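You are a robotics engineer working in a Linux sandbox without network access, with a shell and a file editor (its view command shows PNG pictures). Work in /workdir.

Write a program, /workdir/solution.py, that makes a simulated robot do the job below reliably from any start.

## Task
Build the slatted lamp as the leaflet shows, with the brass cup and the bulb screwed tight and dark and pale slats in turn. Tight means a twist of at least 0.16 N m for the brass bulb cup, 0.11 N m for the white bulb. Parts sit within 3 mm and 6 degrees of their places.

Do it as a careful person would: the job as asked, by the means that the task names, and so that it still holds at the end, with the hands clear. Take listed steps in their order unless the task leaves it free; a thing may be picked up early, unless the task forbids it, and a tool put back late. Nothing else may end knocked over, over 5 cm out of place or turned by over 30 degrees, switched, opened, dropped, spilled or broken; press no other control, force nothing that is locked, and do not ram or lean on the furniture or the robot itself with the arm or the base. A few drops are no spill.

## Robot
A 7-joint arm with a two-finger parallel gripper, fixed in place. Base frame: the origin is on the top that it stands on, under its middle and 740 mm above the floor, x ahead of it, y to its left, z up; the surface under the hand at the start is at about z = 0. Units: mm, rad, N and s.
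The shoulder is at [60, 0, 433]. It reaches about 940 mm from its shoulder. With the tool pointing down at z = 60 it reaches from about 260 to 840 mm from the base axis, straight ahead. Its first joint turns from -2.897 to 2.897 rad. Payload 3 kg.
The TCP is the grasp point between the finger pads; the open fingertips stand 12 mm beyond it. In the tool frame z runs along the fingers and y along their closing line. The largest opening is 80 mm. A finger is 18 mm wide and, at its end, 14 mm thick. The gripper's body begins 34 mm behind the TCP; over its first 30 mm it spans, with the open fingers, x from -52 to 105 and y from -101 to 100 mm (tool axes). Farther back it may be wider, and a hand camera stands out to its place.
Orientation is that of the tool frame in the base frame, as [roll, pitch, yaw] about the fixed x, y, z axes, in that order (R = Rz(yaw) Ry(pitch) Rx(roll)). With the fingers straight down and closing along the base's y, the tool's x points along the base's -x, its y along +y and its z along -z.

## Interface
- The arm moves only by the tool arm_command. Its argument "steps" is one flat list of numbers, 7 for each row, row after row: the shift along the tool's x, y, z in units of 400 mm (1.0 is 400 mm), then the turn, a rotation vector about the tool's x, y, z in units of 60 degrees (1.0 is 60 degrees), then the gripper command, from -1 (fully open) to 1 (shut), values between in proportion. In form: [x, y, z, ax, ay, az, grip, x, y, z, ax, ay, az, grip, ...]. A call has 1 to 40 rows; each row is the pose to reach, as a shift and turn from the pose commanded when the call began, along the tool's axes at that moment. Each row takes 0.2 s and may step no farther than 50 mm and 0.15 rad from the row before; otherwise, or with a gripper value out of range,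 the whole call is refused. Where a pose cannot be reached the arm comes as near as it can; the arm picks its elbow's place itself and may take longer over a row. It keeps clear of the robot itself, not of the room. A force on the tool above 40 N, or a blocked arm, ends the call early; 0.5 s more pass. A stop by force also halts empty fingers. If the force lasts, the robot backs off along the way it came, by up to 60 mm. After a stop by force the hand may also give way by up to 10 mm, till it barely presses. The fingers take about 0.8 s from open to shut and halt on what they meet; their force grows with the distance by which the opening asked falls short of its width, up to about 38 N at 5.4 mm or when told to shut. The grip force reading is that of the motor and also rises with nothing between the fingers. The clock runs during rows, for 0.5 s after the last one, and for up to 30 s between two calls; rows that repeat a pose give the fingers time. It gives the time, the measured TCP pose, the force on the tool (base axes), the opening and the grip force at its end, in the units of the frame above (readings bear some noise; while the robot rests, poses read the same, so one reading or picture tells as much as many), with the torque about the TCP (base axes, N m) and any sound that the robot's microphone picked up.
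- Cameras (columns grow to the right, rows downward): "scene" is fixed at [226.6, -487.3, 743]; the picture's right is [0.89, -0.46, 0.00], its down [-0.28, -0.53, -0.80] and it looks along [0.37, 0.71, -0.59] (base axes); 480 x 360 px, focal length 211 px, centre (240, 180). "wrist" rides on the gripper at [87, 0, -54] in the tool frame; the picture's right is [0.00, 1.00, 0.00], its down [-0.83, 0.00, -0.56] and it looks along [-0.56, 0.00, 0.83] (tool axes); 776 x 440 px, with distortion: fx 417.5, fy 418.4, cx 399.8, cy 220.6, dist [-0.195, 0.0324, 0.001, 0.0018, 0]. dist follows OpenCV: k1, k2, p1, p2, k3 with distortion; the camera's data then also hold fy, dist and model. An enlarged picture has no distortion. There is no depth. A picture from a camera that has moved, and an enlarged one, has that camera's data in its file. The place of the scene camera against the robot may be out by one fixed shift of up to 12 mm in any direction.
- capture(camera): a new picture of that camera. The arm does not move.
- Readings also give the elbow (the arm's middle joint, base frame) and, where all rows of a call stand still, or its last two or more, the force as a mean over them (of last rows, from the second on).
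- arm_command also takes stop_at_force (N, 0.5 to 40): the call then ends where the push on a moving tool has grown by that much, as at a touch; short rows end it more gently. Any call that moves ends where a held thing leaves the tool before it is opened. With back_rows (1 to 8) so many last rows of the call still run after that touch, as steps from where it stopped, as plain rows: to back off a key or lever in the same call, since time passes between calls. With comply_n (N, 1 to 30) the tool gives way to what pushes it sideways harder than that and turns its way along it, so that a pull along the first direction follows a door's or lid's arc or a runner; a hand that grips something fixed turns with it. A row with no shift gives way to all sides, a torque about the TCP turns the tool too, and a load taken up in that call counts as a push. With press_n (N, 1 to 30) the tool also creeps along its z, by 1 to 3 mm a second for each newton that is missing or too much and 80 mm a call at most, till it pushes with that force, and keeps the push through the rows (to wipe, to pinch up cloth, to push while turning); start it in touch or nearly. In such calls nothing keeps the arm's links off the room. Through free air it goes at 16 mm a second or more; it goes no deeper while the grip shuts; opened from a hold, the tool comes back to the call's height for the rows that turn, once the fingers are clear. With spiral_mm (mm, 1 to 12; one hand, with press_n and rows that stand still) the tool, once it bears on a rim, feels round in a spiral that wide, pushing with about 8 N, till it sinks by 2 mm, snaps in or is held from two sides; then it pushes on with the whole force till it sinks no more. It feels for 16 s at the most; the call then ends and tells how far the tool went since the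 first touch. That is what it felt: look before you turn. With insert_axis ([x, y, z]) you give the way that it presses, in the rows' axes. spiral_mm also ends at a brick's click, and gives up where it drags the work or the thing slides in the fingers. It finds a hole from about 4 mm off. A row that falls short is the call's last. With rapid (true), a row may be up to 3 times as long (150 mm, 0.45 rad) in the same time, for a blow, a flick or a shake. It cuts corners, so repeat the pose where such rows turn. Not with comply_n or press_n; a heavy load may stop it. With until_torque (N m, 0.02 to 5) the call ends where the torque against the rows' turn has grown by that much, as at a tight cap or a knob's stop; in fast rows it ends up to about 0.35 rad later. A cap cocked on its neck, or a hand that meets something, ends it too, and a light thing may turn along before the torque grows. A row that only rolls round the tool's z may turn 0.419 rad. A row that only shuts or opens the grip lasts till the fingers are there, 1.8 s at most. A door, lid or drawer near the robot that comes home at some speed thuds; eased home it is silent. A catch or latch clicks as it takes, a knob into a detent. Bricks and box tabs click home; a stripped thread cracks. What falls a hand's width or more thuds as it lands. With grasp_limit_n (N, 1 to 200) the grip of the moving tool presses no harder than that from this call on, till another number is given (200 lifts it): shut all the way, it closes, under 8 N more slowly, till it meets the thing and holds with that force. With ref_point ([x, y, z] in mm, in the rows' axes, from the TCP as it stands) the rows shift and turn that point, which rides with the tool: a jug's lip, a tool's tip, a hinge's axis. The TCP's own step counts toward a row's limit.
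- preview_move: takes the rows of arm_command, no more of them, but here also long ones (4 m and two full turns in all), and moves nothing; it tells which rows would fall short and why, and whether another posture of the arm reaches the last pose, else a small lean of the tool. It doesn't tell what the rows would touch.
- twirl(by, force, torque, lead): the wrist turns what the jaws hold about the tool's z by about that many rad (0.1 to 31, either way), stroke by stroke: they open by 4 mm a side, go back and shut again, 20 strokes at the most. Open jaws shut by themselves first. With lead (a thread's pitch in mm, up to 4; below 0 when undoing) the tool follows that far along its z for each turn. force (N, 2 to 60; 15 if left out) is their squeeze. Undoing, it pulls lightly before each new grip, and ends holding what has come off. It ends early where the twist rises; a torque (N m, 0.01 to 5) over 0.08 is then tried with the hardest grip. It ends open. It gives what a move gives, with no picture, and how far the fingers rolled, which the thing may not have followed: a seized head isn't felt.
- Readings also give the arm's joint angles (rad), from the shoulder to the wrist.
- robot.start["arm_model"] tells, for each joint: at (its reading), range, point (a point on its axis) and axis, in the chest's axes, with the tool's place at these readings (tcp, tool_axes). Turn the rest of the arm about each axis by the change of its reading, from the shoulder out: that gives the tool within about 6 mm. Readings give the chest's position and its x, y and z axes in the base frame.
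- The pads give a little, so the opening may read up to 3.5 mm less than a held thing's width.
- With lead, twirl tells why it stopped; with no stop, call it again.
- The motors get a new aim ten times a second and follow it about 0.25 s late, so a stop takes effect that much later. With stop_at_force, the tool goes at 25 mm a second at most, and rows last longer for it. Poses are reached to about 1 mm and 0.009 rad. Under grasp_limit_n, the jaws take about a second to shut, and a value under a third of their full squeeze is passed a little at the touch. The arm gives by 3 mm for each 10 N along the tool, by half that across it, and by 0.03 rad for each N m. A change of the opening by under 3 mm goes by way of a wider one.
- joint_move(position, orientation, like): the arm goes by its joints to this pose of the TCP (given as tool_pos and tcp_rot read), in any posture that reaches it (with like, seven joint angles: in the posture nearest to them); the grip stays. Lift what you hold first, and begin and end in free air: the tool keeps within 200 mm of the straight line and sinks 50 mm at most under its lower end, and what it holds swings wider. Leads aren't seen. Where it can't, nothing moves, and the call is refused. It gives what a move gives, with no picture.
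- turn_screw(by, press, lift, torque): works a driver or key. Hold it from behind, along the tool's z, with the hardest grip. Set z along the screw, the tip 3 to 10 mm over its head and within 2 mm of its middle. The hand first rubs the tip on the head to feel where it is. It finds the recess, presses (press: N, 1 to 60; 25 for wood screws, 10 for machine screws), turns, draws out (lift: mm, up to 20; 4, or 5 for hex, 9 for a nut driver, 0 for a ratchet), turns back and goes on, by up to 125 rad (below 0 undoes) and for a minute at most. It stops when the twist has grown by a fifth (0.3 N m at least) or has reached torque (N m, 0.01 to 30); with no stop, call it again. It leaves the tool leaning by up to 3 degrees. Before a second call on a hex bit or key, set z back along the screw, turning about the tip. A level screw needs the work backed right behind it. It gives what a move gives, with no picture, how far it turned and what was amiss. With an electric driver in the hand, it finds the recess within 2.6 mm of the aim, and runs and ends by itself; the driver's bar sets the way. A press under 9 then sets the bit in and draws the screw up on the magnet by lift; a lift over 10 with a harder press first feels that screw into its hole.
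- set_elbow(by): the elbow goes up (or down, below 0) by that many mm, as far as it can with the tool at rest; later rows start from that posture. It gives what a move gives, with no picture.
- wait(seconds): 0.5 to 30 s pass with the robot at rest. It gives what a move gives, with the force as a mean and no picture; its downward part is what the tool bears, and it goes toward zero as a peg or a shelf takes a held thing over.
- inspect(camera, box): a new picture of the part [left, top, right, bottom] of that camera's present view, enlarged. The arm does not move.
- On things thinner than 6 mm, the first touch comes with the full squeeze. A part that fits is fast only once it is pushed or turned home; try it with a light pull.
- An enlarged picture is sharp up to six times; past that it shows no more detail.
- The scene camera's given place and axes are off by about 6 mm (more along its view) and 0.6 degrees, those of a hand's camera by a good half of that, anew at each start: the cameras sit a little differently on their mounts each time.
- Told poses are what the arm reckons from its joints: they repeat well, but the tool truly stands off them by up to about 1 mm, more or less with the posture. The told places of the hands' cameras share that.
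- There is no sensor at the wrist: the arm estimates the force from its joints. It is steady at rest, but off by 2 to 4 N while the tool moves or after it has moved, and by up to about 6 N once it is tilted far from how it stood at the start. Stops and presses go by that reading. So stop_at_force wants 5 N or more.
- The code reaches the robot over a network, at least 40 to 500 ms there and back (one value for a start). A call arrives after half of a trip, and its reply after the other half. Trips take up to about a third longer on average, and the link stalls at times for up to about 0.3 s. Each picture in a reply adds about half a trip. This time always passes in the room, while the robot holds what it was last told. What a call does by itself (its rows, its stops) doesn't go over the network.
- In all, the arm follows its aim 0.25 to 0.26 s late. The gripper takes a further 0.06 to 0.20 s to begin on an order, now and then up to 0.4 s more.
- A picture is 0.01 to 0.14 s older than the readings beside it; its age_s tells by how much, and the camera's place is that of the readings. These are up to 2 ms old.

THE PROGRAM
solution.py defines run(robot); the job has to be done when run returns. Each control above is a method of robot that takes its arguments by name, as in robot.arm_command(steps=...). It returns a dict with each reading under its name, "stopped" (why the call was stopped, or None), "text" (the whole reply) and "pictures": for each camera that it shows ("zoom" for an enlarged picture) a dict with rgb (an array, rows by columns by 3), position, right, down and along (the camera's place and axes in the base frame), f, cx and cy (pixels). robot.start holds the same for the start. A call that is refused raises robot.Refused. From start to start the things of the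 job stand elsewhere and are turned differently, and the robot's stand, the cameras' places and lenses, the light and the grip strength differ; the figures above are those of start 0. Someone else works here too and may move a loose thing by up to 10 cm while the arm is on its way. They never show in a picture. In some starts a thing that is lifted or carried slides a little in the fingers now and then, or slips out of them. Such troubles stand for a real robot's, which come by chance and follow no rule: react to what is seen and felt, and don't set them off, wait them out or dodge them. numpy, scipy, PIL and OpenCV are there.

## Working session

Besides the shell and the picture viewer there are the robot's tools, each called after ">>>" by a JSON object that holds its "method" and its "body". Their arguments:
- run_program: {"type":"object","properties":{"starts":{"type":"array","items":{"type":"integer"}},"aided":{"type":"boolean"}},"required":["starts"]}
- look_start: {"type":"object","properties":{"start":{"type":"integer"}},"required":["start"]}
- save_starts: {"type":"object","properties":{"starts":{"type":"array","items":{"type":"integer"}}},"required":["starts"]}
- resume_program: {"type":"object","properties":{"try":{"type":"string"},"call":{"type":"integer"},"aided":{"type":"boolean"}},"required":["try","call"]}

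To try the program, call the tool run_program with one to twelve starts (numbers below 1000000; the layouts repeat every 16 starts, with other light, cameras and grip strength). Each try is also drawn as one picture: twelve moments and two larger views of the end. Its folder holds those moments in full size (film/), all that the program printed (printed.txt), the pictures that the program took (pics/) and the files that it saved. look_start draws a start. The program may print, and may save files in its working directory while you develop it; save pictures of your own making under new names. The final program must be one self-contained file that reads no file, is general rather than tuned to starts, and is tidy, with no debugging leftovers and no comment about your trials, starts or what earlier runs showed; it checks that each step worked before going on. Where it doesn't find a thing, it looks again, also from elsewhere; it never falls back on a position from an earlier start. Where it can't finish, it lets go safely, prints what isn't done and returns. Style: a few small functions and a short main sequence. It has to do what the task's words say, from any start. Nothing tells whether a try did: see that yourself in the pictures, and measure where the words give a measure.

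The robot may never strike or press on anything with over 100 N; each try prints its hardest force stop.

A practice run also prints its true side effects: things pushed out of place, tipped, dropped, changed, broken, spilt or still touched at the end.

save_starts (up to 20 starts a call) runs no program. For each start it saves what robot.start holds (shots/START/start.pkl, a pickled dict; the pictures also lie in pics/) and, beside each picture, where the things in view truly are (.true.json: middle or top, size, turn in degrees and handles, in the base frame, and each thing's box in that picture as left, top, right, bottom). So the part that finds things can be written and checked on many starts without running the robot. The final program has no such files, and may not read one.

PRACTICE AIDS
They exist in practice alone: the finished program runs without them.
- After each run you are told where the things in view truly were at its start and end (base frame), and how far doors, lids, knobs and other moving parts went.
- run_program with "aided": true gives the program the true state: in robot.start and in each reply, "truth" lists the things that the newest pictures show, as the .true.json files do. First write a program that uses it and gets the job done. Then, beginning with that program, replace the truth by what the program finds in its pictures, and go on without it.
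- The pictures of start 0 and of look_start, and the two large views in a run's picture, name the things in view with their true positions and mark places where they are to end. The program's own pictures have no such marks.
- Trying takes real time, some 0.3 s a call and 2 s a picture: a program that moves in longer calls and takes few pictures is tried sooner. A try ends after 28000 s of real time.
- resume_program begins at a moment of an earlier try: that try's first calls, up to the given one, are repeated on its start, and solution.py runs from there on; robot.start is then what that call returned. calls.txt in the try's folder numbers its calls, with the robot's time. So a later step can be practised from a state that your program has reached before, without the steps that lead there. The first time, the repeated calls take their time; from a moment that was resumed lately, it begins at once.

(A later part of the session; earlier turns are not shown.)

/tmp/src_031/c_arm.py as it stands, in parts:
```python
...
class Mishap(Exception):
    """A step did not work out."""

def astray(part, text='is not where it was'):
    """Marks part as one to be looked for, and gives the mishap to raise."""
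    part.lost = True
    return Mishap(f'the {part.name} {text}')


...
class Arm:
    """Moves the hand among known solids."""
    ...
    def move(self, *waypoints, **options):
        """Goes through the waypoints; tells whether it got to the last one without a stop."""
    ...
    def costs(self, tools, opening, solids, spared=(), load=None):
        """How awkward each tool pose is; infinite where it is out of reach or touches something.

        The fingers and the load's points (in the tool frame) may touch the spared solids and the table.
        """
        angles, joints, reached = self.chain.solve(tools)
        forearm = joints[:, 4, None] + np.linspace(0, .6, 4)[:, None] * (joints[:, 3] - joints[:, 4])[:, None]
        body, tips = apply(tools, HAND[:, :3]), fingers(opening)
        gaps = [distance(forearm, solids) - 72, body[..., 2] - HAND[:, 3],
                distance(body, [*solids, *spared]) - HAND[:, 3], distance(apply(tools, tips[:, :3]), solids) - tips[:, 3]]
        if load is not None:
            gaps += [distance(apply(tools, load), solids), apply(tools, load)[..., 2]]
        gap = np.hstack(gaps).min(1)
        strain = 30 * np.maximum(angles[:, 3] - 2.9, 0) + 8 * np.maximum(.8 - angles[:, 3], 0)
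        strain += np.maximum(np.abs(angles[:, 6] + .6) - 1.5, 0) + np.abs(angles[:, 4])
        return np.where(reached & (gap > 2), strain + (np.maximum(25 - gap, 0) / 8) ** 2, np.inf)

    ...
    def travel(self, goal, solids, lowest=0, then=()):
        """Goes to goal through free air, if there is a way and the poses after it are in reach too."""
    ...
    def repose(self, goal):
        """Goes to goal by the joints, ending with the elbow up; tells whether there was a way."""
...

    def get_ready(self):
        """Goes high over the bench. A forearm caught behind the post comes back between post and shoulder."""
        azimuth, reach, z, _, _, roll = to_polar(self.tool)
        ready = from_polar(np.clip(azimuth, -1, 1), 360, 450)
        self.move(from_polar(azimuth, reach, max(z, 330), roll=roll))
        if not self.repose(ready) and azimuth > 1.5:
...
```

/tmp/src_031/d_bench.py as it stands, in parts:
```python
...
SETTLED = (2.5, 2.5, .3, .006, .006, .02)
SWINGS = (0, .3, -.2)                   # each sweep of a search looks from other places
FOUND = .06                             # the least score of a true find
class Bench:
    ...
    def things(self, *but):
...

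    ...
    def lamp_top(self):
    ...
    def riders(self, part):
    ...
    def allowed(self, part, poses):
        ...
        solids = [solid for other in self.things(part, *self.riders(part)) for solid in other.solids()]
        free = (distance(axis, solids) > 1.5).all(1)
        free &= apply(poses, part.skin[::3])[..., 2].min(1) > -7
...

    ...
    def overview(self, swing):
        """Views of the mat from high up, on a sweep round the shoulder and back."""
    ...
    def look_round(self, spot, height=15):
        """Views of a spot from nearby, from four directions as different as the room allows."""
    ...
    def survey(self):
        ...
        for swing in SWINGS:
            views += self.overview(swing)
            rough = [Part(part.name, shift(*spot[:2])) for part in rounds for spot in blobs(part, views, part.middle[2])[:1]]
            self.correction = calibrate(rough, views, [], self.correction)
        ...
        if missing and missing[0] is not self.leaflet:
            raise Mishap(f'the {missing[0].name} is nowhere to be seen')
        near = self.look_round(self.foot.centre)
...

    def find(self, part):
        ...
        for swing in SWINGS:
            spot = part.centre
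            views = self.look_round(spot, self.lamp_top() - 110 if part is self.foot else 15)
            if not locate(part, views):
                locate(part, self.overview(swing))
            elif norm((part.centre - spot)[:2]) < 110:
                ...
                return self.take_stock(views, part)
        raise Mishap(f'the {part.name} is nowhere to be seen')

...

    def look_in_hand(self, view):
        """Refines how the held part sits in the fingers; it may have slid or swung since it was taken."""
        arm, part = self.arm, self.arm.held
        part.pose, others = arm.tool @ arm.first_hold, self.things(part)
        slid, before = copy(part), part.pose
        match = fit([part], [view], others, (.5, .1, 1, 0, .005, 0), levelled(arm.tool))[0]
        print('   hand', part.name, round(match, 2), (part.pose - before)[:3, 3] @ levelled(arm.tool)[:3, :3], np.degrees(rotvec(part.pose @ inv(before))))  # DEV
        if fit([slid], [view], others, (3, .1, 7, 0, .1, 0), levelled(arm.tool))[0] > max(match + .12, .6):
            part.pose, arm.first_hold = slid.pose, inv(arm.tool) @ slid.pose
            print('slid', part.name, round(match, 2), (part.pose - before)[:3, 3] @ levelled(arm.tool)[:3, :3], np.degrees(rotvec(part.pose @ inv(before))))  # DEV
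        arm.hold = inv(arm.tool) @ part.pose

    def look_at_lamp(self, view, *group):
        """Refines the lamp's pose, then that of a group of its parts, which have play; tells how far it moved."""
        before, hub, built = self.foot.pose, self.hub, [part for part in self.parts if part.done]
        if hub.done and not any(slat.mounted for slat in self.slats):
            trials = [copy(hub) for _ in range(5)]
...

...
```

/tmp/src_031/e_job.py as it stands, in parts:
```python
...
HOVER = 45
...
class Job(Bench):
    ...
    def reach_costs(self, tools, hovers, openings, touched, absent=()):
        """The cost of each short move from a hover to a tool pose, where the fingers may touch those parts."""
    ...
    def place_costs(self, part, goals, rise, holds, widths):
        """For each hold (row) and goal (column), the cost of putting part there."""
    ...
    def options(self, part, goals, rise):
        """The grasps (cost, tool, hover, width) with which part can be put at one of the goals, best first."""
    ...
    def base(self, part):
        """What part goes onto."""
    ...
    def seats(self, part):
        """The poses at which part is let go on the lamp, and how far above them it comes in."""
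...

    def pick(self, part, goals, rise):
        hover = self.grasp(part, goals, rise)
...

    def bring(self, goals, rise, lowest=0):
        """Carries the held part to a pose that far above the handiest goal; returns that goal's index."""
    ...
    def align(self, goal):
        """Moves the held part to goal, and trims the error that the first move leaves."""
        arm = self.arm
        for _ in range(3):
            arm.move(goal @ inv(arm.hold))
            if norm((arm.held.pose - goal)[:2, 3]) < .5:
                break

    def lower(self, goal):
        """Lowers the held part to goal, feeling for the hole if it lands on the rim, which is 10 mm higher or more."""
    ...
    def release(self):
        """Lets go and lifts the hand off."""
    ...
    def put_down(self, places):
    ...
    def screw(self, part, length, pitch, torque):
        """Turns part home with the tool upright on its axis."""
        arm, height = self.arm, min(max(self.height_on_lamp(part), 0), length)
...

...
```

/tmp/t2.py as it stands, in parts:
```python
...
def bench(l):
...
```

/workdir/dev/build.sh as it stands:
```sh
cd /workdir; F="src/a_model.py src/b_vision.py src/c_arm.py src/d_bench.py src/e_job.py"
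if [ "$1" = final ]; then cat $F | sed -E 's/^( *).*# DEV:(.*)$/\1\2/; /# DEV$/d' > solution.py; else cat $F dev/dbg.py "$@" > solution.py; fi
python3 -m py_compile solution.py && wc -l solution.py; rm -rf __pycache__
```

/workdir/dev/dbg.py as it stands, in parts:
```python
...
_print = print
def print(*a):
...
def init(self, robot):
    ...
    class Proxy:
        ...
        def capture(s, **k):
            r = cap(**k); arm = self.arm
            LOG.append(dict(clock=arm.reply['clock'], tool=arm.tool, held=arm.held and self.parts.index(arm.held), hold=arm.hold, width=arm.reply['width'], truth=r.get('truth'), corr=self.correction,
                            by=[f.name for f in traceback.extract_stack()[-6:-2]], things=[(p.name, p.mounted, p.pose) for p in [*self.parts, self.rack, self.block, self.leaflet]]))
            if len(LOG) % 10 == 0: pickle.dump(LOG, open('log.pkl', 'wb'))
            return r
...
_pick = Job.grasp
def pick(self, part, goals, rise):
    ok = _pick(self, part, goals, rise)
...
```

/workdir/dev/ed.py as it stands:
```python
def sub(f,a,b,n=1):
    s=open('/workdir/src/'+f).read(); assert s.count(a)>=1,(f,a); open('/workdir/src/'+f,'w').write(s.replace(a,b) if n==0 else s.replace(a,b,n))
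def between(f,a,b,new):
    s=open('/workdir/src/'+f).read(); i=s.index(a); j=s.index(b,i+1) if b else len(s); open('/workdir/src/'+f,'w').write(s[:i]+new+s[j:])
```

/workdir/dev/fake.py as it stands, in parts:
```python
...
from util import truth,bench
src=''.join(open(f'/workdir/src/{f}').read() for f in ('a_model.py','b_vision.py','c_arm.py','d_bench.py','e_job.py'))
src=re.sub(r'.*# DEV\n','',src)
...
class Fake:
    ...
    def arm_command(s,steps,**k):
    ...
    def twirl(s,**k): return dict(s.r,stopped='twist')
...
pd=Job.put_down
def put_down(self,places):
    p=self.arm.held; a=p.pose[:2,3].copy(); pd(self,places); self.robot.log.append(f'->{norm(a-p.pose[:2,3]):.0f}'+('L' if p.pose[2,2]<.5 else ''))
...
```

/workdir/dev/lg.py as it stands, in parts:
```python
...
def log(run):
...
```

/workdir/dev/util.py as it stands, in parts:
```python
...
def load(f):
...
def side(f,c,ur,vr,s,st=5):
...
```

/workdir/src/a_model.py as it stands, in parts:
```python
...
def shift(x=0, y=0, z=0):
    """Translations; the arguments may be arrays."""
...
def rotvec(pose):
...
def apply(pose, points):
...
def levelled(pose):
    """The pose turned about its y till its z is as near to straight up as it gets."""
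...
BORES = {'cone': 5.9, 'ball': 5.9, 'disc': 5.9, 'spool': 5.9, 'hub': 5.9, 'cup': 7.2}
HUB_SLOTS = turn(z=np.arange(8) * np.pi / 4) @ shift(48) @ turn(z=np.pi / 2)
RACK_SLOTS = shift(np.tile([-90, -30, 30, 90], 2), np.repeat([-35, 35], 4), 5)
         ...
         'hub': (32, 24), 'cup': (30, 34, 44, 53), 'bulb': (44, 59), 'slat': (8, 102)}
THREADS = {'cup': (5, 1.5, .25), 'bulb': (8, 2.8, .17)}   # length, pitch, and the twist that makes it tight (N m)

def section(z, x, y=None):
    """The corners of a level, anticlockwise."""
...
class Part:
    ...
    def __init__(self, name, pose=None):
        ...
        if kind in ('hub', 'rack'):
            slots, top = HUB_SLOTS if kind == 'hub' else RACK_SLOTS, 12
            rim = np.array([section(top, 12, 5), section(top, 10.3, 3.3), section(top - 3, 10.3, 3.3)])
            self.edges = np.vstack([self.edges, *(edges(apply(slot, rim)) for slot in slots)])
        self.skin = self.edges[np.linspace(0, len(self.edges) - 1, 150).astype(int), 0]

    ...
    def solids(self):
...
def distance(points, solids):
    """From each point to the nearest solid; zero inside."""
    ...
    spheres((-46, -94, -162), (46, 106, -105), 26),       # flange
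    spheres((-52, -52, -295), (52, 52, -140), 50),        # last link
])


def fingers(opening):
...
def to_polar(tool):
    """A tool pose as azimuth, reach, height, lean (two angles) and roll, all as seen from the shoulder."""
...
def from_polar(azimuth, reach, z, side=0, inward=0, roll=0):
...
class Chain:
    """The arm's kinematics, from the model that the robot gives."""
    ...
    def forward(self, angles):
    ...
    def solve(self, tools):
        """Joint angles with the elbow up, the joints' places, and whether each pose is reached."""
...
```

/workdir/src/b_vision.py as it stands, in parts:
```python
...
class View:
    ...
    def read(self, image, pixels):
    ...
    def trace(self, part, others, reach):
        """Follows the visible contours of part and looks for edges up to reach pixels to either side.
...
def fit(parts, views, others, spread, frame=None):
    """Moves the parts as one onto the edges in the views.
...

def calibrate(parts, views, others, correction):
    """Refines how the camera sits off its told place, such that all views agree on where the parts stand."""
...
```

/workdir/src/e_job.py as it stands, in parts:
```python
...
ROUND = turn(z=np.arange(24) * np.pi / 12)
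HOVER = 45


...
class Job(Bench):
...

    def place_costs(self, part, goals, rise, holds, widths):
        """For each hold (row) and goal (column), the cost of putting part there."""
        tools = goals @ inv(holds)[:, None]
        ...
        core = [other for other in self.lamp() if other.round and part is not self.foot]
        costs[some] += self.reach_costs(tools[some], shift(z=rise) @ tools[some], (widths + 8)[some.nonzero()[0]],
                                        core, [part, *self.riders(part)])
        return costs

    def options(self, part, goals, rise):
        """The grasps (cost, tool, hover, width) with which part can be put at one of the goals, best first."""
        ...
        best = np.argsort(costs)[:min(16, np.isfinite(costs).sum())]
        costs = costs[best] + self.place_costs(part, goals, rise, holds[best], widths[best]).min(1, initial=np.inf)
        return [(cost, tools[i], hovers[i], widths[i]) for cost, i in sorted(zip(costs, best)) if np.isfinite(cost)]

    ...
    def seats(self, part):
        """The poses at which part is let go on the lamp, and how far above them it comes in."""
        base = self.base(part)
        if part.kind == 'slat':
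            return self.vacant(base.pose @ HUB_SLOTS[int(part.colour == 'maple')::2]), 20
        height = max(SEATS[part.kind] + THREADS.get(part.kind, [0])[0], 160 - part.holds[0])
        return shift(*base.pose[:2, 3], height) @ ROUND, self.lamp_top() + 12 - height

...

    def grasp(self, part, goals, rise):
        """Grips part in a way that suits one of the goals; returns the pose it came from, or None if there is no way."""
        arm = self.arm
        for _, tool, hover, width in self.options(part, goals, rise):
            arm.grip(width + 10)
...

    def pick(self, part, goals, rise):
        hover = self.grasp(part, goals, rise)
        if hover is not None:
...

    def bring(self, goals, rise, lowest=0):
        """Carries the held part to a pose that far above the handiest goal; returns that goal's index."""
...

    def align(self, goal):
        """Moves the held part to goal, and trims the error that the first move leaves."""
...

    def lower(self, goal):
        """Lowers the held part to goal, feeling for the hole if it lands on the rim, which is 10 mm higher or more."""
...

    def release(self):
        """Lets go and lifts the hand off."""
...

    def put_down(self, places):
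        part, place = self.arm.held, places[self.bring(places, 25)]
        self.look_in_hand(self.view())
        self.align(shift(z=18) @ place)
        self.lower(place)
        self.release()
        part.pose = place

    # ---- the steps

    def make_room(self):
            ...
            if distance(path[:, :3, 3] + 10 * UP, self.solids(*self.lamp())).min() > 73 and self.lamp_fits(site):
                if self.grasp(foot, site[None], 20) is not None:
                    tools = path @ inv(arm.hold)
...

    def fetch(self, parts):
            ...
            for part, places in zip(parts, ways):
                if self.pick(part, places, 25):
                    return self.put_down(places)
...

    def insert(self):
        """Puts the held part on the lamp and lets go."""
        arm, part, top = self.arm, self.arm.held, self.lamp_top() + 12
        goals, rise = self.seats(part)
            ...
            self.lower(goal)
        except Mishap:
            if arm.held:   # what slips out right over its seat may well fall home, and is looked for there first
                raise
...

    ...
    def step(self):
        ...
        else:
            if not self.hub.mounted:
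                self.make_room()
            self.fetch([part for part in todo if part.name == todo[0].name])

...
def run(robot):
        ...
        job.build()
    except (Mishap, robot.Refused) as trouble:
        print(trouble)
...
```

```bash
cd /workdir && python3 - <<'EOF'
exec(open('/workdir/dev/ed.py').read())
# ---- vision
sub('b_vision.py','''def calibrate(parts''','''def height_match(part, view, others):
    """The share of part's contours that lies on an edge, counting mainly those that tell its height."""
    moves, lengths, peaks = view.trace(part, others, 1.5)
    weights = lengths * (np.abs(moves[:, 2]) + .03)
    return weights @ np.minimum(2 * peaks.max(1), 1) / (weights.sum() + 1e-6)


def calibrate(parts''')
# ---- arm
sub('c_arm.py','''def astray(''','''class Missing(Exception):
    """A thing can't be found."""


def astray(''')
between('c_arm.py','    def get_ready(self)',None,'''    def ready_pose(self):
        return from_polar(np.clip(to_polar(self.tool)[0], -1, 1), 360, 450)

    def get_ready(self):
        """Goes high over the bench. A forearm caught behind the post comes back between post and shoulder."""
        (azimuth, reach, z, _, _, roll), ready = to_polar(self.tool), self.ready_pose()
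        self.move(from_polar(azimuth, reach, max(z, 330), roll=roll))
        if not self.repose(ready) and azimuth > 1.5:
            self.move(from_polar(azimuth, 500, 400, roll=roll), from_polar(3.1, 500, 450, roll=roll))
            self.reply = self.robot.set_elbow(by=200)
            self.move(from_polar(3.1, 130, 680), from_polar(1, 130, 680))
            self.repose(ready)

    def unwind(self, solids):
        """Turns the shoulder back if it has flipped over, as it may when the hand works close to the stand."""
        if abs(self.reply['joint angles'][2]) > 1.5 and self.travel(self.ready_pose(), solids, 420):
            ok = self.repose(self.ready_pose())  # DEV:self.repose(self.ready_pose())
            print('unwind', ok, self.reply['joint angles'])  # DEV
''')
# ---- bench
sub('d_bench.py',"(distance(axis, solids) > 1.5)","(distance(axis, solids) > 2.5)")
sub('d_bench.py',"            views += self.overview(swing)\n","            views = views[-9:] + self.overview(swing)\n")
sub('d_bench.py',"raise Mishap(f'the {missing[0].name} is nowhere","raise Missing(f'the {missing[0].name} is nowhere")
sub('d_bench.py',"raise Mishap(f'the {part.name} is nowhere","raise Missing(f'the {part.name} is nowhere")
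sub('d_bench.py',"""            spot = part.centre
            views = self.look_round(spot, self.lamp_top() - 110 if part is self.foot else 15)
""","""            spot = part.centre
            by_lamp = norm((spot - self.foot.centre)[:2]) < 110 and (swing <= 0 or part is self.foot)
            views = self.look_round(spot, self.lamp_top() - 110 if by_lamp else max(spot[2], 15))
""")
between('d_bench.py','    def look_in_hand(self','    def look_at_lamp(','''    def look_in_hand(self, view):
        """Refines how the held part sits in the fingers: as it was taken, else slid down, else swung aside."""
        arm, part = self.arm, self.arm.held
        others, trials = self.things(part), []
        for slide, spread, doubt in IN_HAND:
            part.pose = shift(z=-slide) @ arm.tool @ arm.first_hold
            match = fit([part], [view], others, spread, levelled(arm.tool))[0]
            trials.append((min(height_match(part, view, others), match + .1) - doubt, part.pose))
        part.pose = max(trials, key=lambda trial: trial[0])[1]
        before = arm.tool @ arm.first_hold  # DEV
        print('   hand' if part.pose is trials[0][1] else 'slid', part.name, [round(float(t[0]), 2) for t in trials], (part.pose - before)[:3, 3] @ levelled(arm.tool)[:3, :3], np.degrees(rotvec(part.pose @ inv(before))))  # DEV
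        arm.hold = inv(arm.tool) @ part.pose
        if part.pose is not trials[0][1]:
            arm.first_hold = arm.hold

''')
sub('d_bench.py',"SWINGS = (0","""# How a held part may sit: how far it has slid down, its play about that, and how much speaks against it.
IN_HAND = [(0, (.8, .6, 1, 0, .008, 0), 0), *((slide, (.8, .6, 3, 0, .008, 0), .15) for slide in (5, 10, 15, 20)),
           (0, (1.5, .6, 2, 0, .05, 0), .25)]
SWINGS = (0""")
# ---- job
sub('e_job.py',"HOVER = 45\n","""HOVER = 45    # how far from a grasp the hand comes in
CLEAR = 14    # how far over a rim a part is lined up
NUDGES = [(0, 0), (0, 0), (2, 0), (-2, 0), (0, 1.5), (0, -1.5), (4, 0), (-4, 0), (0, 0)]   # in the levelled tool's axes
""")
sub('e_job.py','''def place_costs(self, part, goals, rise, holds, widths):
        """For each hold (row) and goal (column), the cost of putting part there."""''','''def place_costs(self, part, goals, depth, holds, widths):
        """For each hold (row) and goal (column), the cost of putting part there, that far into a hole."""''')
sub('e_job.py',"""        costs[some] += self.reach_costs(tools[some], shift(z=rise) @ tools[some], (widths + 8)[some.nonzero()[0]],
                                        core, [part, *self.riders(part)])""","""        costs[some] += self.reach_costs(tools[some], shift(z=depth + CLEAR) @ tools[some],
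                                        (widths + 8)[some.nonzero()[0]], core, [part, *self.riders(part)])""")
s=open('src/e_job.py').read()
for a,b in (("def options(self, part, goals, rise)","def options(self, part, goals, depth)"),("self.place_costs(part, goals, rise, holds","self.place_costs(part, goals, depth, holds"),
  ("def grasp(self, part, goals, rise)","def grasp(self, part, goals, depth)"),("in self.options(part, goals, rise):","in self.options(part, goals, depth):"),
  ("def pick(self, part, goals, rise)","def pick(self, part, goals, depth)"),("self.grasp(part, goals, rise)","self.grasp(part, goals, depth)"),
  ("and how far above them it comes in.","and how deep it has gone in by then."),("::2]), 20\n","::2]), TENON\n"),("self.lamp_top() + 12 - height","self.lamp_top() - height"),
  ("self.grasp(foot, site[None], 20)","self.grasp(foot, site[None], 6)"),("self.pick(part, places, 25)","self.pick(part, places, TENON)")):
    assert a in s,a; s=s.replace(a,b)
open('src/e_job.py','w').write(s)
between('e_job.py','    def bring(self','    def align(','''    def bring(self, goals, depth, height):
        """Carries the held part to that height over the handiest goal, and returns that goal."""
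        arm = self.arm
        costs = self.place_costs(arm.held, goals, depth, arm.hold[None], np.array([arm.held_width]))[0]
        tools = goals @ inv(arm.hold)
        for index in np.flatnonzero(np.isfinite(costs)):
            costs[index] += .4 * abs(to_polar(tools[index])[5] - to_polar(arm.tool)[5])
        for index in np.argsort(costs)[:min(6, np.isfinite(costs).sum())]:
            above = shift(z=height) @ tools[index]
            if arm.travel(above, self.solids(), above[2, 3], [tools[index]]):
                return goals[index]
        raise Mishap(f'there is no way to bring the {arm.held.name} to its place')

''')
between('e_job.py','    def lower(self','    def release(','''    def lower(self, goal, depth):
        """Lowers the held part to goal, that deep in a hole. If it lands on the rim, it tries a little to the side."""
        arm, rims = self.arm, [depth]
        for nudge in NUDGES:
            self.align(shift(*levelled(arm.tool)[:2, :2] @ nudge, depth + CLEAR) @ goal)
            arm.move(shift(z=goal[2, 3] - 2 - arm.held.pose[2, 3]) @ arm.tool, stop_at_force=10)
            height = (arm.held.pose - goal)[2, 3]
            print('   lower' if len(rims) == 1 else 'nudge', nudge, round(height, 1), arm.reply['wrist_force'])  # DEV
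            if height < np.median(rims) - depth / 2:
                return
            rims.append(height)
            arm.move(shift(z=CLEAR) @ arm.tool)
            self.look_in_hand(self.view())
        raise Mishap(f'the {arm.held.name} does not go in')

''')
between('e_job.py','    def put_down(self','    # ---- the steps','''    def put_down(self, places):
        part, place = self.arm.held, self.bring(places, TENON, HOVER)
        self.look_in_hand(self.view())
        self.lower(place, TENON)
        self.release()
        part.pose = place

''')
between('e_job.py','        arm, part, top = self.arm, self.arm.held','        except Mishap:\n            if arm.held','''        arm, part = self.arm, self.arm.held
        goals, depth = self.seats(part)
        goal = self.bring(goals, depth, self.lamp_top() + 2 * CLEAR - goals[0, 2, 3])
        try:
            for look in range(5):
                view = self.view()
                moved = self.look_at_lamp(view, self.base(part), *(slat for slat in self.slats if slat.mounted))
                self.look_in_hand(view)
                goal = min(self.seats(part)[0], key=lambda seat: norm(seat - goal))
                if look and moved < 1:
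                    break
                arm.move(shift(z=depth + CLEAR) @ goal @ inv(arm.hold))
            self.lower(goal, depth)
''')
sub('e_job.py',"""        else:
            if not self.hub.mounted:""","""        else:
            self.arm.unwind(self.solids())
            if not self.hub.mounted:""")
sub('e_job.py',"except (Mishap, robot.Refused) as trouble","except (Mishap, Missing, robot.Refused) as trouble")
sub('a_model.py',"HUB_SLOTS = ","TENON = 12   # how deep a slat goes into its slot\nHUB_SLOTS = ")
sub('a_model.py',"""            slots, top = HUB_SLOTS if kind == 'hub' else RACK_SLOTS, 12
            rim = np.array([section(top, 12, 5), section(top, 10.3, 3.3), section(top - 3, 10.3, 3.3)])
""","""            slots = HUB_SLOTS if kind == 'hub' else RACK_SLOTS
            rim = np.array([section(TENON, 12, 5), section(TENON, 10.3, 3.3), section(TENON - 3, 10.3, 3.3)])
""")
s=open('dev/dbg.py').read()
s=s.replace("            r = cap(**k); arm = self.arm\n","            arm = self.arm\n            if arm.reply['clock'] > 2200: raise TimeoutError('dev cap')\n            r = cap(**k)\n")
open('dev/dbg.py','w').write(s)
EOF
grep -n "rise" src/*.py | cut -c1-150; cat dev/fake.py; cat dev/par.sh; grep -n "look_round\|slid\|left the" runs/031_start213/all.txt | head; sed -n 14,50p runs/031_start213/all.txt | cut -c1-180
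```

```text
src/c_arm.py:98:        for rise in (0, 50, 110, 180, 280):
src/c_arm.py:99:            height = max(start[2, 3], goal[2, 3], lowest) + rise
src/e_job.py:26:    rise = np.maximum([floors[h] for h in hold] + 12 * np.cos(lean) + 9 * np.abs(np.sin(lean)) - frames[:, 2, 3], 0)
src/e_job.py:27:    tools = frames @ shift(z=rise) @ turn(y=lean) @ DOWN
# offline kinematic stand-in for the robot, for testing the planner
import sys,time,pickle,re,numpy as np
sys.path.insert(0,'/workdir/dev')
from util import truth,bench
src=''.join(open(f'/workdir/src/{f}').read() for f in ('a_model.py','b_vision.py','c_arm.py','d_bench.py','e_job.py'))
src=re.sub(r'.*# DEV\n','',src)
exec(compile(src,'sol','exec'))
class Fake:
    class Refused(Exception): pass
    def __init__(s,i):
        s.start=pickle.load(open(f'/workdir/shots/{i}/start.pkl','rb')); s.r=dict(s.start); s.r['elbow']=[0,0,2000]; s.start['elbow']=[0,0,2000]; s.t=0; s.w=80
        s.T=shift(*s.start['tool_pos']); s.T[:3,:3]=Rotation.from_euler('xyz',s.start['tcp_rot']).as_matrix(); s.i=i; s.log=[]
    def arm_command(s,steps,**k):
        R=np.array(steps).reshape(-1,7); r=R[-1]; s.T=s.T@shift(*r[:3]*400)@turn(*r[3:6]*np.pi/3); s.t+=.2*len(R)+.7
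        w=(1-r[6])*40
        s.r=dict(s.r,tool_pos=s.T[:3,3].tolist(),tcp_rot=Rotation.from_matrix(s.T[:3,:3]).as_euler('xyz').tolist(),width=w if w>1 else s.w,text='',stopped=None)
        return s.r
    def preview_move(s,steps): return {'text':''}
    def twirl(s,**k): return dict(s.r,stopped='twist')
exec(open('/workdir/dev/leaf.py').read())
def survey(self):
    i=self.robot.i; c,u,v=bench(i); self.rack.pose=R=shift(*c)@turn(z=np.arctan2(u[1],u[0])); self.block.pose=R@shift(-420,45)
    self.leaflet.pose=R@leaf(i)@shift(-220,0,2)@turn(x=-np.pi/6)
    for t in truth(i):
        w=t['name'].split(); P=shift(*t['centre'][:2],t['foot_top_z'][0])@turn(z=np.radians(t['yaw']))
        [p for p in self.parts if p.kind==w[-1] and p.pose is None and (p.round or p.name==t['name'])][0].pose=P
    self.arm.move(*climb(self.arm.tool,420))
Job.survey=survey
for n in ('look_at','look_in_hand','view'): setattr(Job,n,lambda *a:None)
Job.look_at_lamp=Job.height_on_lamp=lambda *a:0
Job.find=lambda s,p:setattr(p,'lost',False)
pk=Job.grasp
def pick(self,part,goals,rise):
    tr=self.arm.travel
    def travel(goal,solids,lowest=0,then=()):
        self.robot.w=self.arm.opening-10
        return tr(goal,solids,lowest,then)
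    self.arm.travel=travel; r0=np.hypot(part.pose[0,3]-60,part.pose[1,3])
    try: ok=pk(self,part,goals,rise)
    finally: del self.arm.travel
    t=np.degrees(tilt(self.arm.tool))
    self.robot.log.append(f"{part.name[:1] if part.kind=='slat' else part.kind[:2]}"+(f"[r{r0:.0f} t{t:.0f} w{self.robot.w:.0f}]" if ok is not None and (t>1 or (part.kind=='slat' and self.robot.w>20)) else '')+('' if ok is not None else '!'))
    return ok
Job.grasp=pick
pd=Job.put_down
def put_down(self,places):
    p=self.arm.held; a=p.pose[:2,3].copy(); pd(self,places); self.robot.log.append(f'->{norm(a-p.pose[:2,3]):.0f}'+('L' if p.pose[2,2]<.5 else ''))
Job.put_down=put_down
mr=Job.make_room
def make_room(self):
    a=self.foot.pose[:2,3].copy(); ok=self.lamp_fits(self.foot.pose); mr(self)
    if not ok: self.robot.log.append(f'{a.round()}=>{self.foot.pose[:2,3].round()}')
Job.make_room=make_room
if __name__=='__main__':
  for i in (list(map(int,sys.argv[2:])) or range(16))[int(sys.argv[1])::2]:
    f=Fake(i); t=time.time(); print=lambda *a:f.log.append('<'+str(a[0])[:40]+'>'); run(f); del print; print(i,round(time.time()-t),round(f.t),' '.join(f.log),flush=True)
export OMP_NUM_THREADS=1 OPENBLAS_NUM_THREADS=1; f=$1; shift; (python3 $f 0 "$@" > /tmp/a.txt 2>&1 & python3 $f 1 "$@" > /tmp/b.txt 2>&1; wait); cat /tmp/a.txt /tmp/b.txt
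 114.5 #14    pick walnut cone True reach 550 tilt 8 w 52.8 25.0 q [-0.1  0.9 -0.2  2.   0.2  0.4 -1. ]
 119.3 #15    lamp 0.98 [-0.2  0.1]
 119.3 #15    base 0.97 [-0.  0.  0.]
 119.3 #15    hand walnut cone 0.96 [ 0.  -0.3 -0.2] [ 0.1 -0.2 -0. ]
 122.0 #16    lamp 0.95 [0.1 0. ]
 122.0 #16    base 0.94 [0. 0. 0.]
 122.0 #16    hand walnut cone 0.96 [ 0.1 -0.3 -0.2] [ 0.  -0.1  0. ]
 126.4 #16    lower 0 -1.6 [0.2, 1.2, -0.1]
 127.4 #16    stop None thud False [421.2, -233.8, 161.1] tilt 8 [-0.2, -0.1, -0.1] [-0.012, 0.318, -0.49, 2.545, 0.124, 0.429, -0.862]
 128.5 #17    lamp 0.93 [-0.1  0.2]
 128.5 #17    seat walnut cone 0.86 [0.5 0.3 0.6]
 141.8 #18    look maple ball 0.98 [-0.7  0.3  0.2]
 146.9 #18    pick maple ball True reach 568 tilt 0 w 47.8 25.3 q [ 0.1  0.9 -0.2  2.   0.5  0.3 -0.1]
 152.4 #19    lamp 0.89 [-0.1  0.1]
 152.4 #19    base 0.96 [-0.1  0.1  0. ]
 152.4 #19    hand maple ball 0.95 [-0.  -0.3 -0.1] [0. 0. 0.]
 153.4 #20    lamp 0.91 [ 0.2 -0.4]
 153.4 #20    base 0.96 [-0.1  0.1  0. ]
 153.4 #20    hand maple ball 0.96 [ 0.3 -0.3 -0. ] [0. 0. 0.]
 157.4 #20    lower 0 -2.1 [-0.1, -0.9, -0.5]
 159.4 #21    lamp 0.92 [ 0.1 -0.1]
 159.4 #21    seat maple ball 1.0 [-0.6  0.3  0.5]
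 172.4 #22    look red disc 0.94 [-0.2  0.1 -0.1]
 176.0 #22    stop stopped in row 2: the arm was blocked (forearm on something outside);  None False [287.0, -208.5, 25.8] tilt 1 [-0.3, -0.5, -0.2] 
 176.8 #22 the red disc or something else met the fingers too early
 199.1 #26    locate red disc 0.465 (array([ 285.1, -207.7,   -0.5]), 1)
 199.1 #26    locate red disc 0.477 (array([ 284.8, -207.6,   15.5]), 179)
 219.2 #27    look red disc 0.94 [-0.4  0.  -0.2]
 224.0 #27    pick red disc True reach 305 tilt 0 w 46.8 24.6 q [ 1.6 -0.8 -2.7  2.5 -2.   0.3  0.2]
 230.2 #28    lamp 0.93 [-0.3  0.1]
 230.2 #28    base 0.96 [-0.1  0.1  0. ]
 230.2 #28    hand red disc 0.98 [ 0.2 -0.1  0.3] [ 0.2 -0.2  0. ]
 232.8 #29    lamp 0.95 [ 0.3 -0.2]
 232.8 #29    base 0.97 [-0.   0.1  0. ]
 232.8 #29    hand red disc 0.97 [ 0.5 -0.2  0.4] [ 0.3 -0.3 -0. ]
 236.7 #29    lower 0 -3.1 [-0.2, -0.5, 0.7]
 238.7 #30    lamp 0.91 [-0.1  0.1]
```

```bash
cd /workdir && ls runs/031_start213/film; grep -n "17[0-9]\.[0-9] s" runs/031_start213/calls.txt | cut -c1-200; cat > /tmp/t2.py <<'EOF'
exec(open('/workdir/dev/lg.py').read())
L=log('213'); l=L[21]
print(l['clock'],to_polar(l['tool']),l['tool'])
for n,m,P in l['things']: print(n,P[:3,3],end='; ')
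print(); print(l['things'][-1][2])
ch=Chain(pickle.load(open('/workdir/shots/5/start.pkl','rb')))
t=l['tool'].copy(); t[2,3]=25
a,j,r=ch.solve(t[None]); print(a,j,r)
ims=[view(L[k]).rgb[...,::-1] for k in (21,26,22,23)]
cv2.imwrite('/tmp/a.png',np.vstack([np.hstack(ims[:2]),np.hstack(ims[2:])]))
print(to_polar(L[26]['tool']))
EOF
python3 /tmp/t2.py
```

```text
00_0s.png
01_26s.png
02_76s.png
03_113s.png
04_147s.png
05_188s.png
06_223s.png
07_282s.png
08_355s.png
09_503s.png
10_679s.png
11_824s.png
93:93 172.4 s arm_command
94:94 172.5 s capture
95:95 173.4 s arm_command
96:96 176.0 s arm_command
97:97 176.8 s arm_command
98:98 178.0 s arm_command
99:99 178.7 s preview_move
172.4 [ -0.74 306.11  67.1    0.    -0.01  -0.29] [[  -0.51    0.86    0.01  285.6 ]
 [   0.86    0.51   -0.   -206.9 ]
 [  -0.01    0.     -1.     67.1 ]
 [   0.      0.      0.      1.  ]]
oak foot [ 421.4  -234.02    0.  ]; walnut cone [ 422.09 -233.96   34.  ]; maple ball [ 420.91 -233.59   61.  ]; red disc [ 285.   -207.82    0.  ]; cherry spool [ 691.68 -182.02    0.  ]; birch hub [ 828.15 -351.5    -0.  ]; brass cup [ 313.89 -390.23    0.  ]; white bulb [ 550.9  -328.65    0.  ]; walnut slat [ 200.25 -375.59    5.  ]; walnut slat [ 260.27 -305.61    5.  ]; walnut slat [  80.27 -305.56    5.  ]; walnut slat [ 140.25 -375.58    5.  ]; maple slat [  80.25 -375.56    5.  ]; maple slat [ 140.27 -305.58    5.  ]; maple slat [ 200.27 -305.59    5.  ]; maple slat [ 260.25 -375.61    5.  ]; wooden rack [ 170.26 -340.58    0.  ]; maple block [ 590.25 -385.7     0.  ]; white leaflet [ 781.43 -463.42    4.45]; 
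[[  -1.      0.01   -0.01  781.43]
 [  -0.     -0.87   -0.5  -463.42]
 [  -0.01   -0.5     0.87    4.45]
 [   0.      0.      0.      1.  ]]
[[-0.75  0.7   0.    2.78 -0.   -0.35  0.29]] [[[  59.9     0.    433.2 ]
  [  59.9     0.    433.2 ]
  [ 210.14 -138.73  674.12]
  [ 256.49 -181.28  620.82]
  [ 219.49 -146.43  231.3 ]
  [ 219.49 -146.43  231.3 ]
  [ 284.93 -206.44  125.  ]]] [ True]
[ -0.75 306.19  67.5   -0.    -0.     1.34]
```

View /tmp/a.png

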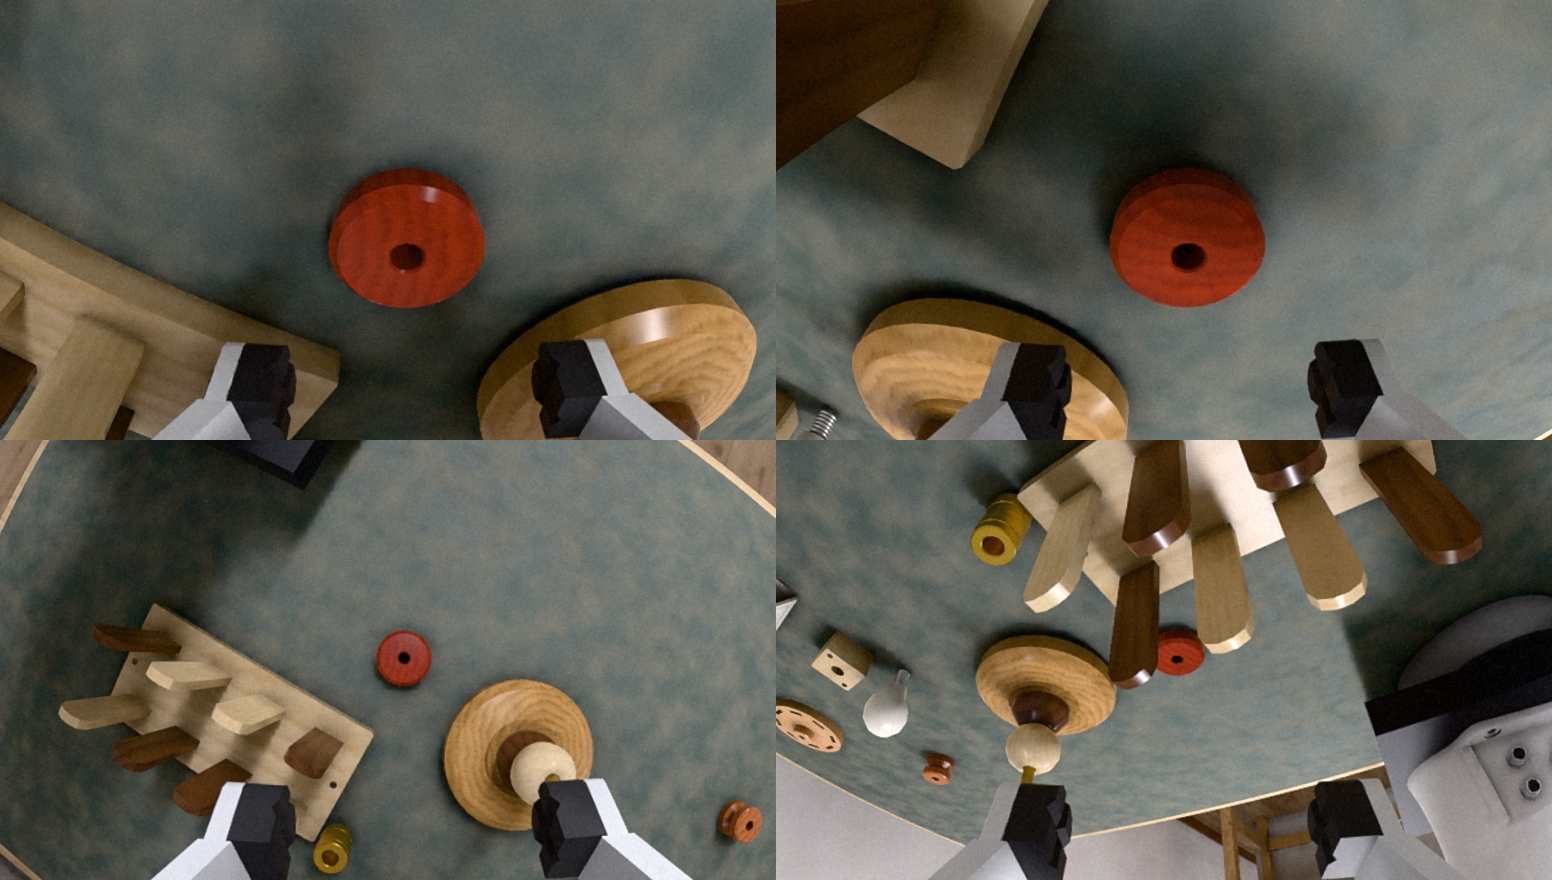

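```bash
cd /workdir && cat > /tmp/x1.py <<'EOF'

def run(robot):
    arm = Arm(robot); arm.opening = 60
    _print(robot.start['joint angles'], robot.start['elbow'], robot.start['tool_pos'])
    arm.move(shift(z=-48) @ arm.tool, stop_at_force=10)
    r = arm.reply; _print(r['text']); 
    _print(arm.chain.forward(np.array([r['joint angles']]))[1].round(), arm.chain.low, arm.chain.high)
    p = robot.inspect(camera='scene', box=[60, 0, 480, 360])
EOF
bash dev/build.sh /tmp/x1.py; grep -n twirl runs/031_start219/calls.txt
```

```text
1412 solution.py
181:181 376.5 s twirl
182:182 398.7 s twirl
209:209 504.5 s twirl
210:210 528.5 s twirl
```

>>> {"method": "resume_program", "body": {"try": "runs/031_start213", "call": 95}}

```text
start 213: the program ran to its end; ended at 176 s after 2 calls; force stops 0; side effects: sl foot is still touched; picture: runs/032_start213/film.png
truly, at the start (base frame, mm): weighted lamp foot middle [421.0, -234.0, 94.0], turned -85.0 degrees; walnut cone middle [559.0, -230.0, 14.0], turned 173.0 degrees; maple ball middle [615.0, -122.0, 20.0], turned 106.0 degrees; red disc middle [285.0, -208.0, 8.0], turned -107.0 degrees; cherry spool middle [691.0, -182.0, 16.0], turned 65.0 degrees; slotted hub middle [827.0, -351.0, 12.0], turned 82.0 degrees; walnut slat middle [260.0, -305.0, 62.0], turned 180.0 degrees; maple slat middle [140.0, -305.0, 62.0], turned 180.0 degrees; walnut slat middle [200.0, -375.0, 62.0], turned 180.0 degrees; maple slat middle [200.0, -305.0, 62.0], turned 180.0 degrees; walnut slat middle [80.0, -305.0, 62.0], turned 180.0 degrees; maple slat middle [260.0, -375.0, 62.0], turned 180.0 degrees; walnut slat middle [140.0, -375.0, 62.0], turned 180.0 degrees; maple slat middle [80.0, -375.0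, 62.0], turned 180.0 degrees; brass bulb cup middle [313.0, -390.0, 24.0], turned 110.0 degrees; white bulb middle [550.0, -328.0, 40.0], turned -90.0 degrees
truly, at the end (base frame, mm): weighted lamp foot middle [421.0, -234.0, 94.0], turned -85.0 degrees; walnut cone middle [422.0, -234.0, 48.0], turned 157.0 degrees; maple ball middle [421.0, -233.0, 81.0], turned 90.0 degrees; red disc middle [285.0, -208.0, 8.0], turned -107.0 degrees; cherry spool middle [691.0, -182.0, 16.0], turned 65.0 degrees; slotted hub middle [827.0, -351.0, 12.0], turned 82.0 degrees; walnut slat middle [260.0, -305.0, 62.0], turned 180.0 degrees; maple slat middle [140.0, -305.0, 62.0], turned 180.0 degrees; walnut slat middle [200.0, -375.0, 62.0], turned 180.0 degrees; maple slat middle [200.0, -305.0, 62.0], turned 180.0 degrees; walnut slat middle [80.0, -305.0, 62.0], turned 180.0 degrees; maple slat middle [260.0, -375.0, 62.0], turned 180.0 degrees; walnut slat middle [140.0, -375.0, 62.0], turned 180.0 degrees; maple slat middle [80.0, -375.0, 62.0], turned 180.0 degrees; brass bulb cup middle [313.0, -390.0, 24.0], turned 110.0 degrees; white bulb middle [550.0, -328.0, 40.0], turned -90.0 degrees
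[-0.361, 0.553, -0.093, 2.606, 1.799, 0.054, -1.204] [278.0, -91.1, 659.0] [284.3, -208.3, 66.7]
clock: 175.9
tool_pos: [285.1, -208.7, 26.5]
tcp_rot: [3.14, -0.003, 2.103]
wrist_force: [-0.4, -0.2, 0.3]
ft_torque: [-0.01, -0.08, -0.09]
width: 59.8
grip_force: 0.0
joint angles: [-0.271, 0.712, -0.18, 2.496, 2.005, 0.133, -1.377]
elbow: [313.8, -86.0, 619.1]
joints allow a turn about the tool's z of: [4.538, -2.967]
the forearm leant on something, up to 14 N
chest position: [-0.1, -0.1, 433.1]
chest axes: [[1.0, 0.0, 0.0002], [0.0, 1.0, -0.0001], [-0.0002, 0.0001, 1.0]]
stops so far: 1
stopped in row 2: the arm was blocked (forearm on something outside); the commanded pose is now the measured one
[[[  60.   -0.  433.]
  [  60.   -0.  433.]
  [ 259.  -55.  672.]
  [ 314.  -86.  619.]
  [ 351. -152.  234.]
  [ 351. -152.  234.]
  [ 285. -210.  127.]]] [-2.9 -1.7 -2.9  0.1 -2.9 -0.6 -3.6] [2.9 1.7 2.9 3.  2.9 3.1 2.1]
```

```bash
cd /workdir && python3 - <<'EOF'
exec(open('/workdir/dev/ed.py').read())
sub('a_model.py',"""# last link
])
""","""# last link
])
WRIST = section(-207, 110)[::6]   # where the forearm may end when it is nearly in line with the hand
""")
sub('c_arm.py',"""        return np.where(reached & (gap > 2)""","""        strain += (angles[:, 5] < .2) * np.maximum(72 - distance(apply(tools, WRIST), solids).min(1), 0) / 6
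        return np.where(reached & (gap > 2)""")
EOF
cat > /tmp/x1.py <<'EOF'

def run(robot):
    arm = Arm(robot); _print(robot.start['stopped'], robot.start['ft_torque'], robot.start['joint angles'])
    arm.reply = robot.arm_command(steps=[0]*6+[1], grasp_limit_n=200); arm.opening = 0
    z = robot.wait(seconds=1)['ft_torque'][2]; _print('grip', arm.reply['width'], arm.reply['grip_force'], z)
    out = []
    for k in range(16):
        arm.reply = robot.arm_command(steps=[0,0,0,0,0,-.012/1.047,1]+[0,0,0,0,0,-.012/1.047,1]*2)
        out.append((arm.reply['tcp_rot'][2], arm.reply['ft_torque'][2]))
    _print(out)
EOF
bash dev/build.sh /tmp/x1.py
```

```text
1416 solution.py
```

>>> {"method": "resume_program", "body": {"try": "runs/031_start219", "call": 182}}

```text
start 219: the program ran to its end; ended at 420 s after 18 calls; force stops 0; side effects: sl holder is still touched; picture: runs/033_start219/film.png
truly, at the start (base frame, mm): weighted lamp foot middle [499.0, 216.0, 94.0], turned -125.0 degrees; walnut cone middle [681.0, 64.0, 14.0], turned 20.0 degrees; maple ball middle [577.0, 398.0, 20.0], turned 4.0 degrees; red disc middle [355.0, 105.0, 8.0], turned -133.0 degrees; cherry spool middle [560.0, 37.0, 16.0], turned -17.0 degrees; slotted hub middle [739.0, 254.0, 12.0], turned -131.0 degrees; walnut slat middle [435.0, -67.0, 62.0], turned -135.0 degrees; maple slat middle [350.0, -152.0, 62.0], turned -135.0 degrees; walnut slat middle [442.0, -159.0, 62.0], turned -135.0 degrees; maple slat middle [392.0, -110.0, 62.0], turned -135.0 degrees; walnut slat middle [308.0, -194.0, 62.0], turned -135.0 degrees; maple slat middle [484.0, -117.0, 62.0], turned -135.0 degrees; walnut slat middle [400.0, -201.0, 62.0], turned -135.0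 degrees; maple slat middle [357.0, -244.0, 62.0], turned -135.0 degrees; brass bulb cup middle [838.0, 198.0, 24.0], turned -112.0 degrees; white bulb middle [668.0, -64.0, 40.0], turned 165.0 degrees
truly, at the end (base frame, mm): weighted lamp foot middle [499.0, 213.0, 94.0], turned -121.0 degrees; walnut cone middle [499.0, 213.0, 47.0], turned 38.0 degrees; maple ball middle [500.0, 213.0, 81.0], turned -11.0 degrees; slotted hub middle [499.0, 213.0, 161.0], turned -115.0 degrees; walnut slat middle [435.0, -67.0, 62.0], turned -135.0 degrees; maple slat middle [350.0, -152.0, 62.0], turned -135.0 degrees; walnut slat middle [442.0, -159.0, 62.0], turned -135.0 degrees; maple slat middle [392.0, -110.0, 62.0], turned -135.0 degrees; walnut slat middle [308.0, -194.0, 62.0], turned -135.0 degrees; maple slat middle [484.0, -117.0, 62.0], turned -135.0 degrees; walnut slat middle [400.0, -201.0, 62.0], turned -135.0 degrees; maple slat middle [357.0, -244.0, 62.0], turned -135.0 degrees; brass bulb cup middle [499.0, 213.0, 196.0], turned -58.0 degrees
the twist at the wrist rose to the torque asked for [0.21, 0.17, -0.28] [0.67, 0.248, -0.202, 2.438, 0.112, 0.463, -0.33]
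grip 28.4 38.3 -0.16
[(-2.433, -0.26), (-2.424, -0.44), (-2.407, -0.24), (-2.398, -0.36), (-2.386, -0.28), (-2.374, -0.23), (-2.358, -0.16), (-2.349, -0.07), (-2.339, -0.18), (-2.321, -0.2), (-2.312, -0.22), (-2.3, -0.22), (-2.29, -0.04), (-2.276, -0.21), (-2.265, -0.37), (-2.253, -0.35)]
```

>>> {"method": "resume_program", "body": {"try": "runs/031_start219", "call": 210}}

```text
start 219: the program ran to its end; ended at 550 s after 18 calls; force stops 0; side effects: sl bulb is still touched; picture: runs/034_start219/film.png
truly, at the start (base frame, mm): weighted lamp foot middle [499.0, 216.0, 94.0], turned -125.0 degrees; walnut cone middle [681.0, 64.0, 14.0], turned 20.0 degrees; maple ball middle [577.0, 398.0, 20.0], turned 4.0 degrees; red disc middle [355.0, 105.0, 8.0], turned -133.0 degrees; cherry spool middle [560.0, 37.0, 16.0], turned -17.0 degrees; slotted hub middle [739.0, 254.0, 12.0], turned -131.0 degrees; walnut slat middle [435.0, -67.0, 62.0], turned -135.0 degrees; maple slat middle [350.0, -152.0, 62.0], turned -135.0 degrees; walnut slat middle [442.0, -159.0, 62.0], turned -135.0 degrees; maple slat middle [392.0, -110.0, 62.0], turned -135.0 degrees; walnut slat middle [308.0, -194.0, 62.0], turned -135.0 degrees; maple slat middle [484.0, -117.0, 62.0], turned -135.0 degrees; walnut slat middle [400.0, -201.0, 62.0], turned -135.0 degrees; maple slat middle [357.0, -244.0, 62.0], turned -135.0 degrees; brass bulb cup middle [838.0, 198.0, 24.0], turned -112.0 degrees; white bulb middle [668.0, -64.0, 40.0], turned 165.0 degrees
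truly, at the end (base frame, mm): weighted lamp foot middle [499.0, 213.0, 94.0], turned -121.0 degrees; walnut cone middle [499.0, 213.0, 47.0], turned 37.0 degrees; maple ball middle [499.0, 213.0, 81.0], turned -12.0 degrees; slotted hub middle [499.0, 213.0, 161.0], turned -116.0 degrees; walnut slat middle [435.0, -67.0, 62.0], turned -135.0 degrees; maple slat middle [350.0, -152.0, 62.0], turned -135.0 degrees; walnut slat middle [442.0, -159.0, 62.0], turned -135.0 degrees; maple slat middle [392.0, -110.0, 62.0], turned -135.0 degrees; walnut slat middle [308.0, -194.0, 62.0], turned -135.0 degrees; maple slat middle [484.0, -117.0, 62.0], turned -135.0 degrees; walnut slat middle [400.0, -201.0, 62.0], turned -135.0 degrees; maple slat middle [357.0, -244.0, 62.0], turned -135.0 degrees; brass bulb cup middle [499.0, 213.0, 196.0], turned -62.0 degrees; white bulb middle [499.0, 213.0, 237.0], turned -156.0 degrees
the twist at the wrist rose to the torque asked for [-0.07, 0.16, -0.1] [0.223, 0.12, 0.223, 2.443, -0.052, 0.572, -1.395]
grip 43.1 38.2 -0.11
[(-1.25, -0.23), (-1.234, -0.22), (-1.223, -0.23), (-1.208, -0.07), (-1.199, -0.05), (-1.187, -0.21), (-1.171, -0.14), (-1.162, -0.15), (-1.149, -0.2), (-1.14, -0.13), (-1.124, -0.24), (-1.113, -0.28), (-1.103, -0.27), (-1.091, -0.26), (-1.075, -0.22), (-1.068, -0.26)]
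```

```bash
cd /workdir && grep -h twirl runs/031*/all.txt runs/030*/all.txt | sed 's/the twist at the wrist rose to the torque asked for/T/' | awk '{printf "%s:%s ", $4,$5} END{print ""}'; grep -m3 -B1 -A3 "twirl" runs/031_start219/calls.txt | cut -c1-200; python3 - <<'EOF'
exec(open('/workdir/dev/ed.py').read())
sub('a_model.py',"THREADS = {'cup': (5, 1.5, .25), 'bulb': (8, 2.8, .17)}   # length, pitch, and the twist that makes it tight (N m)","THREADS = {'cup': (5, 1.5, .16), 'bulb': (8, 2.8, .11)}   # length, pitch, and the least twist that is tight (N m)")
sub('e_job.py','''"""Turns part home with the tool upright on its axis."""''','''"""Turns part home, well past the least twist; with less to spare if the whole lamp turns along on the mat."""''')
sub('e_job.py',"""        for _ in range(3):
            arm.reply = self.robot.twirl(by=25, force=20, torque=torque, lead=pitch)
""","""        for angle, factor in ((17, 1.5), (4, 1.5), (2, 1.3), (2, 1.15)):
            arm.reply = self.robot.twirl(by=angle, force=20, torque=factor * torque, lead=pitch)
""")
EOF
sed -i 's/def pick(self, part, goals, rise):/def pick(self, part, goals, rise):/' dev/dbg.py; sed -i "s/s.r\['elbow'\]=\[0,0,2000\];/s.r['elbow']=[0,0,2000]; s.r['joint angles']=[0]*7;/" dev/fake.py; time bash dev/par.sh dev/fake.py
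```

```text
None:18.85 T:0.035 None:17.802 T:0.716 None:17.977 T:1.1 None:18.151 T:0.559 None:18.151 T:1.1 None:17.977 T:0.559 None:17.977 T:1.117 None:18.151 T:0.384 None:18.675 T:0.541 None:18.151 T:0.367 None:17.802 T:1.117 None:18.675 T:0.035 None:17.977 T:3.194 None:18.151 T:0.384 None:17.977 T:12.584 T:0.0 None:17.977 T:0.593 None:18.675 T:0.192 None:18.151 T:0.716 None:17.977 T:1.117 None:17.977 T:0.559 None:17.977 T:3.403 T:18.029 None:17.977 T:3.142 None:17.977 T:0.559 
180 309.4 s arm_command
181 376.5 s twirl
182 398.7 s twirl
183 399.7 s arm_command
184 399.8 s capture
185 403.9 s arm_command
--
208 436.7 s arm_command
209 504.5 s twirl
210 528.5 s twirl
211 529.5 s arm_command
212 529.5 s capture
Still running in the background as job /tmp/bash_jobs.1000/28abbfbb693c (pid 7096).
```

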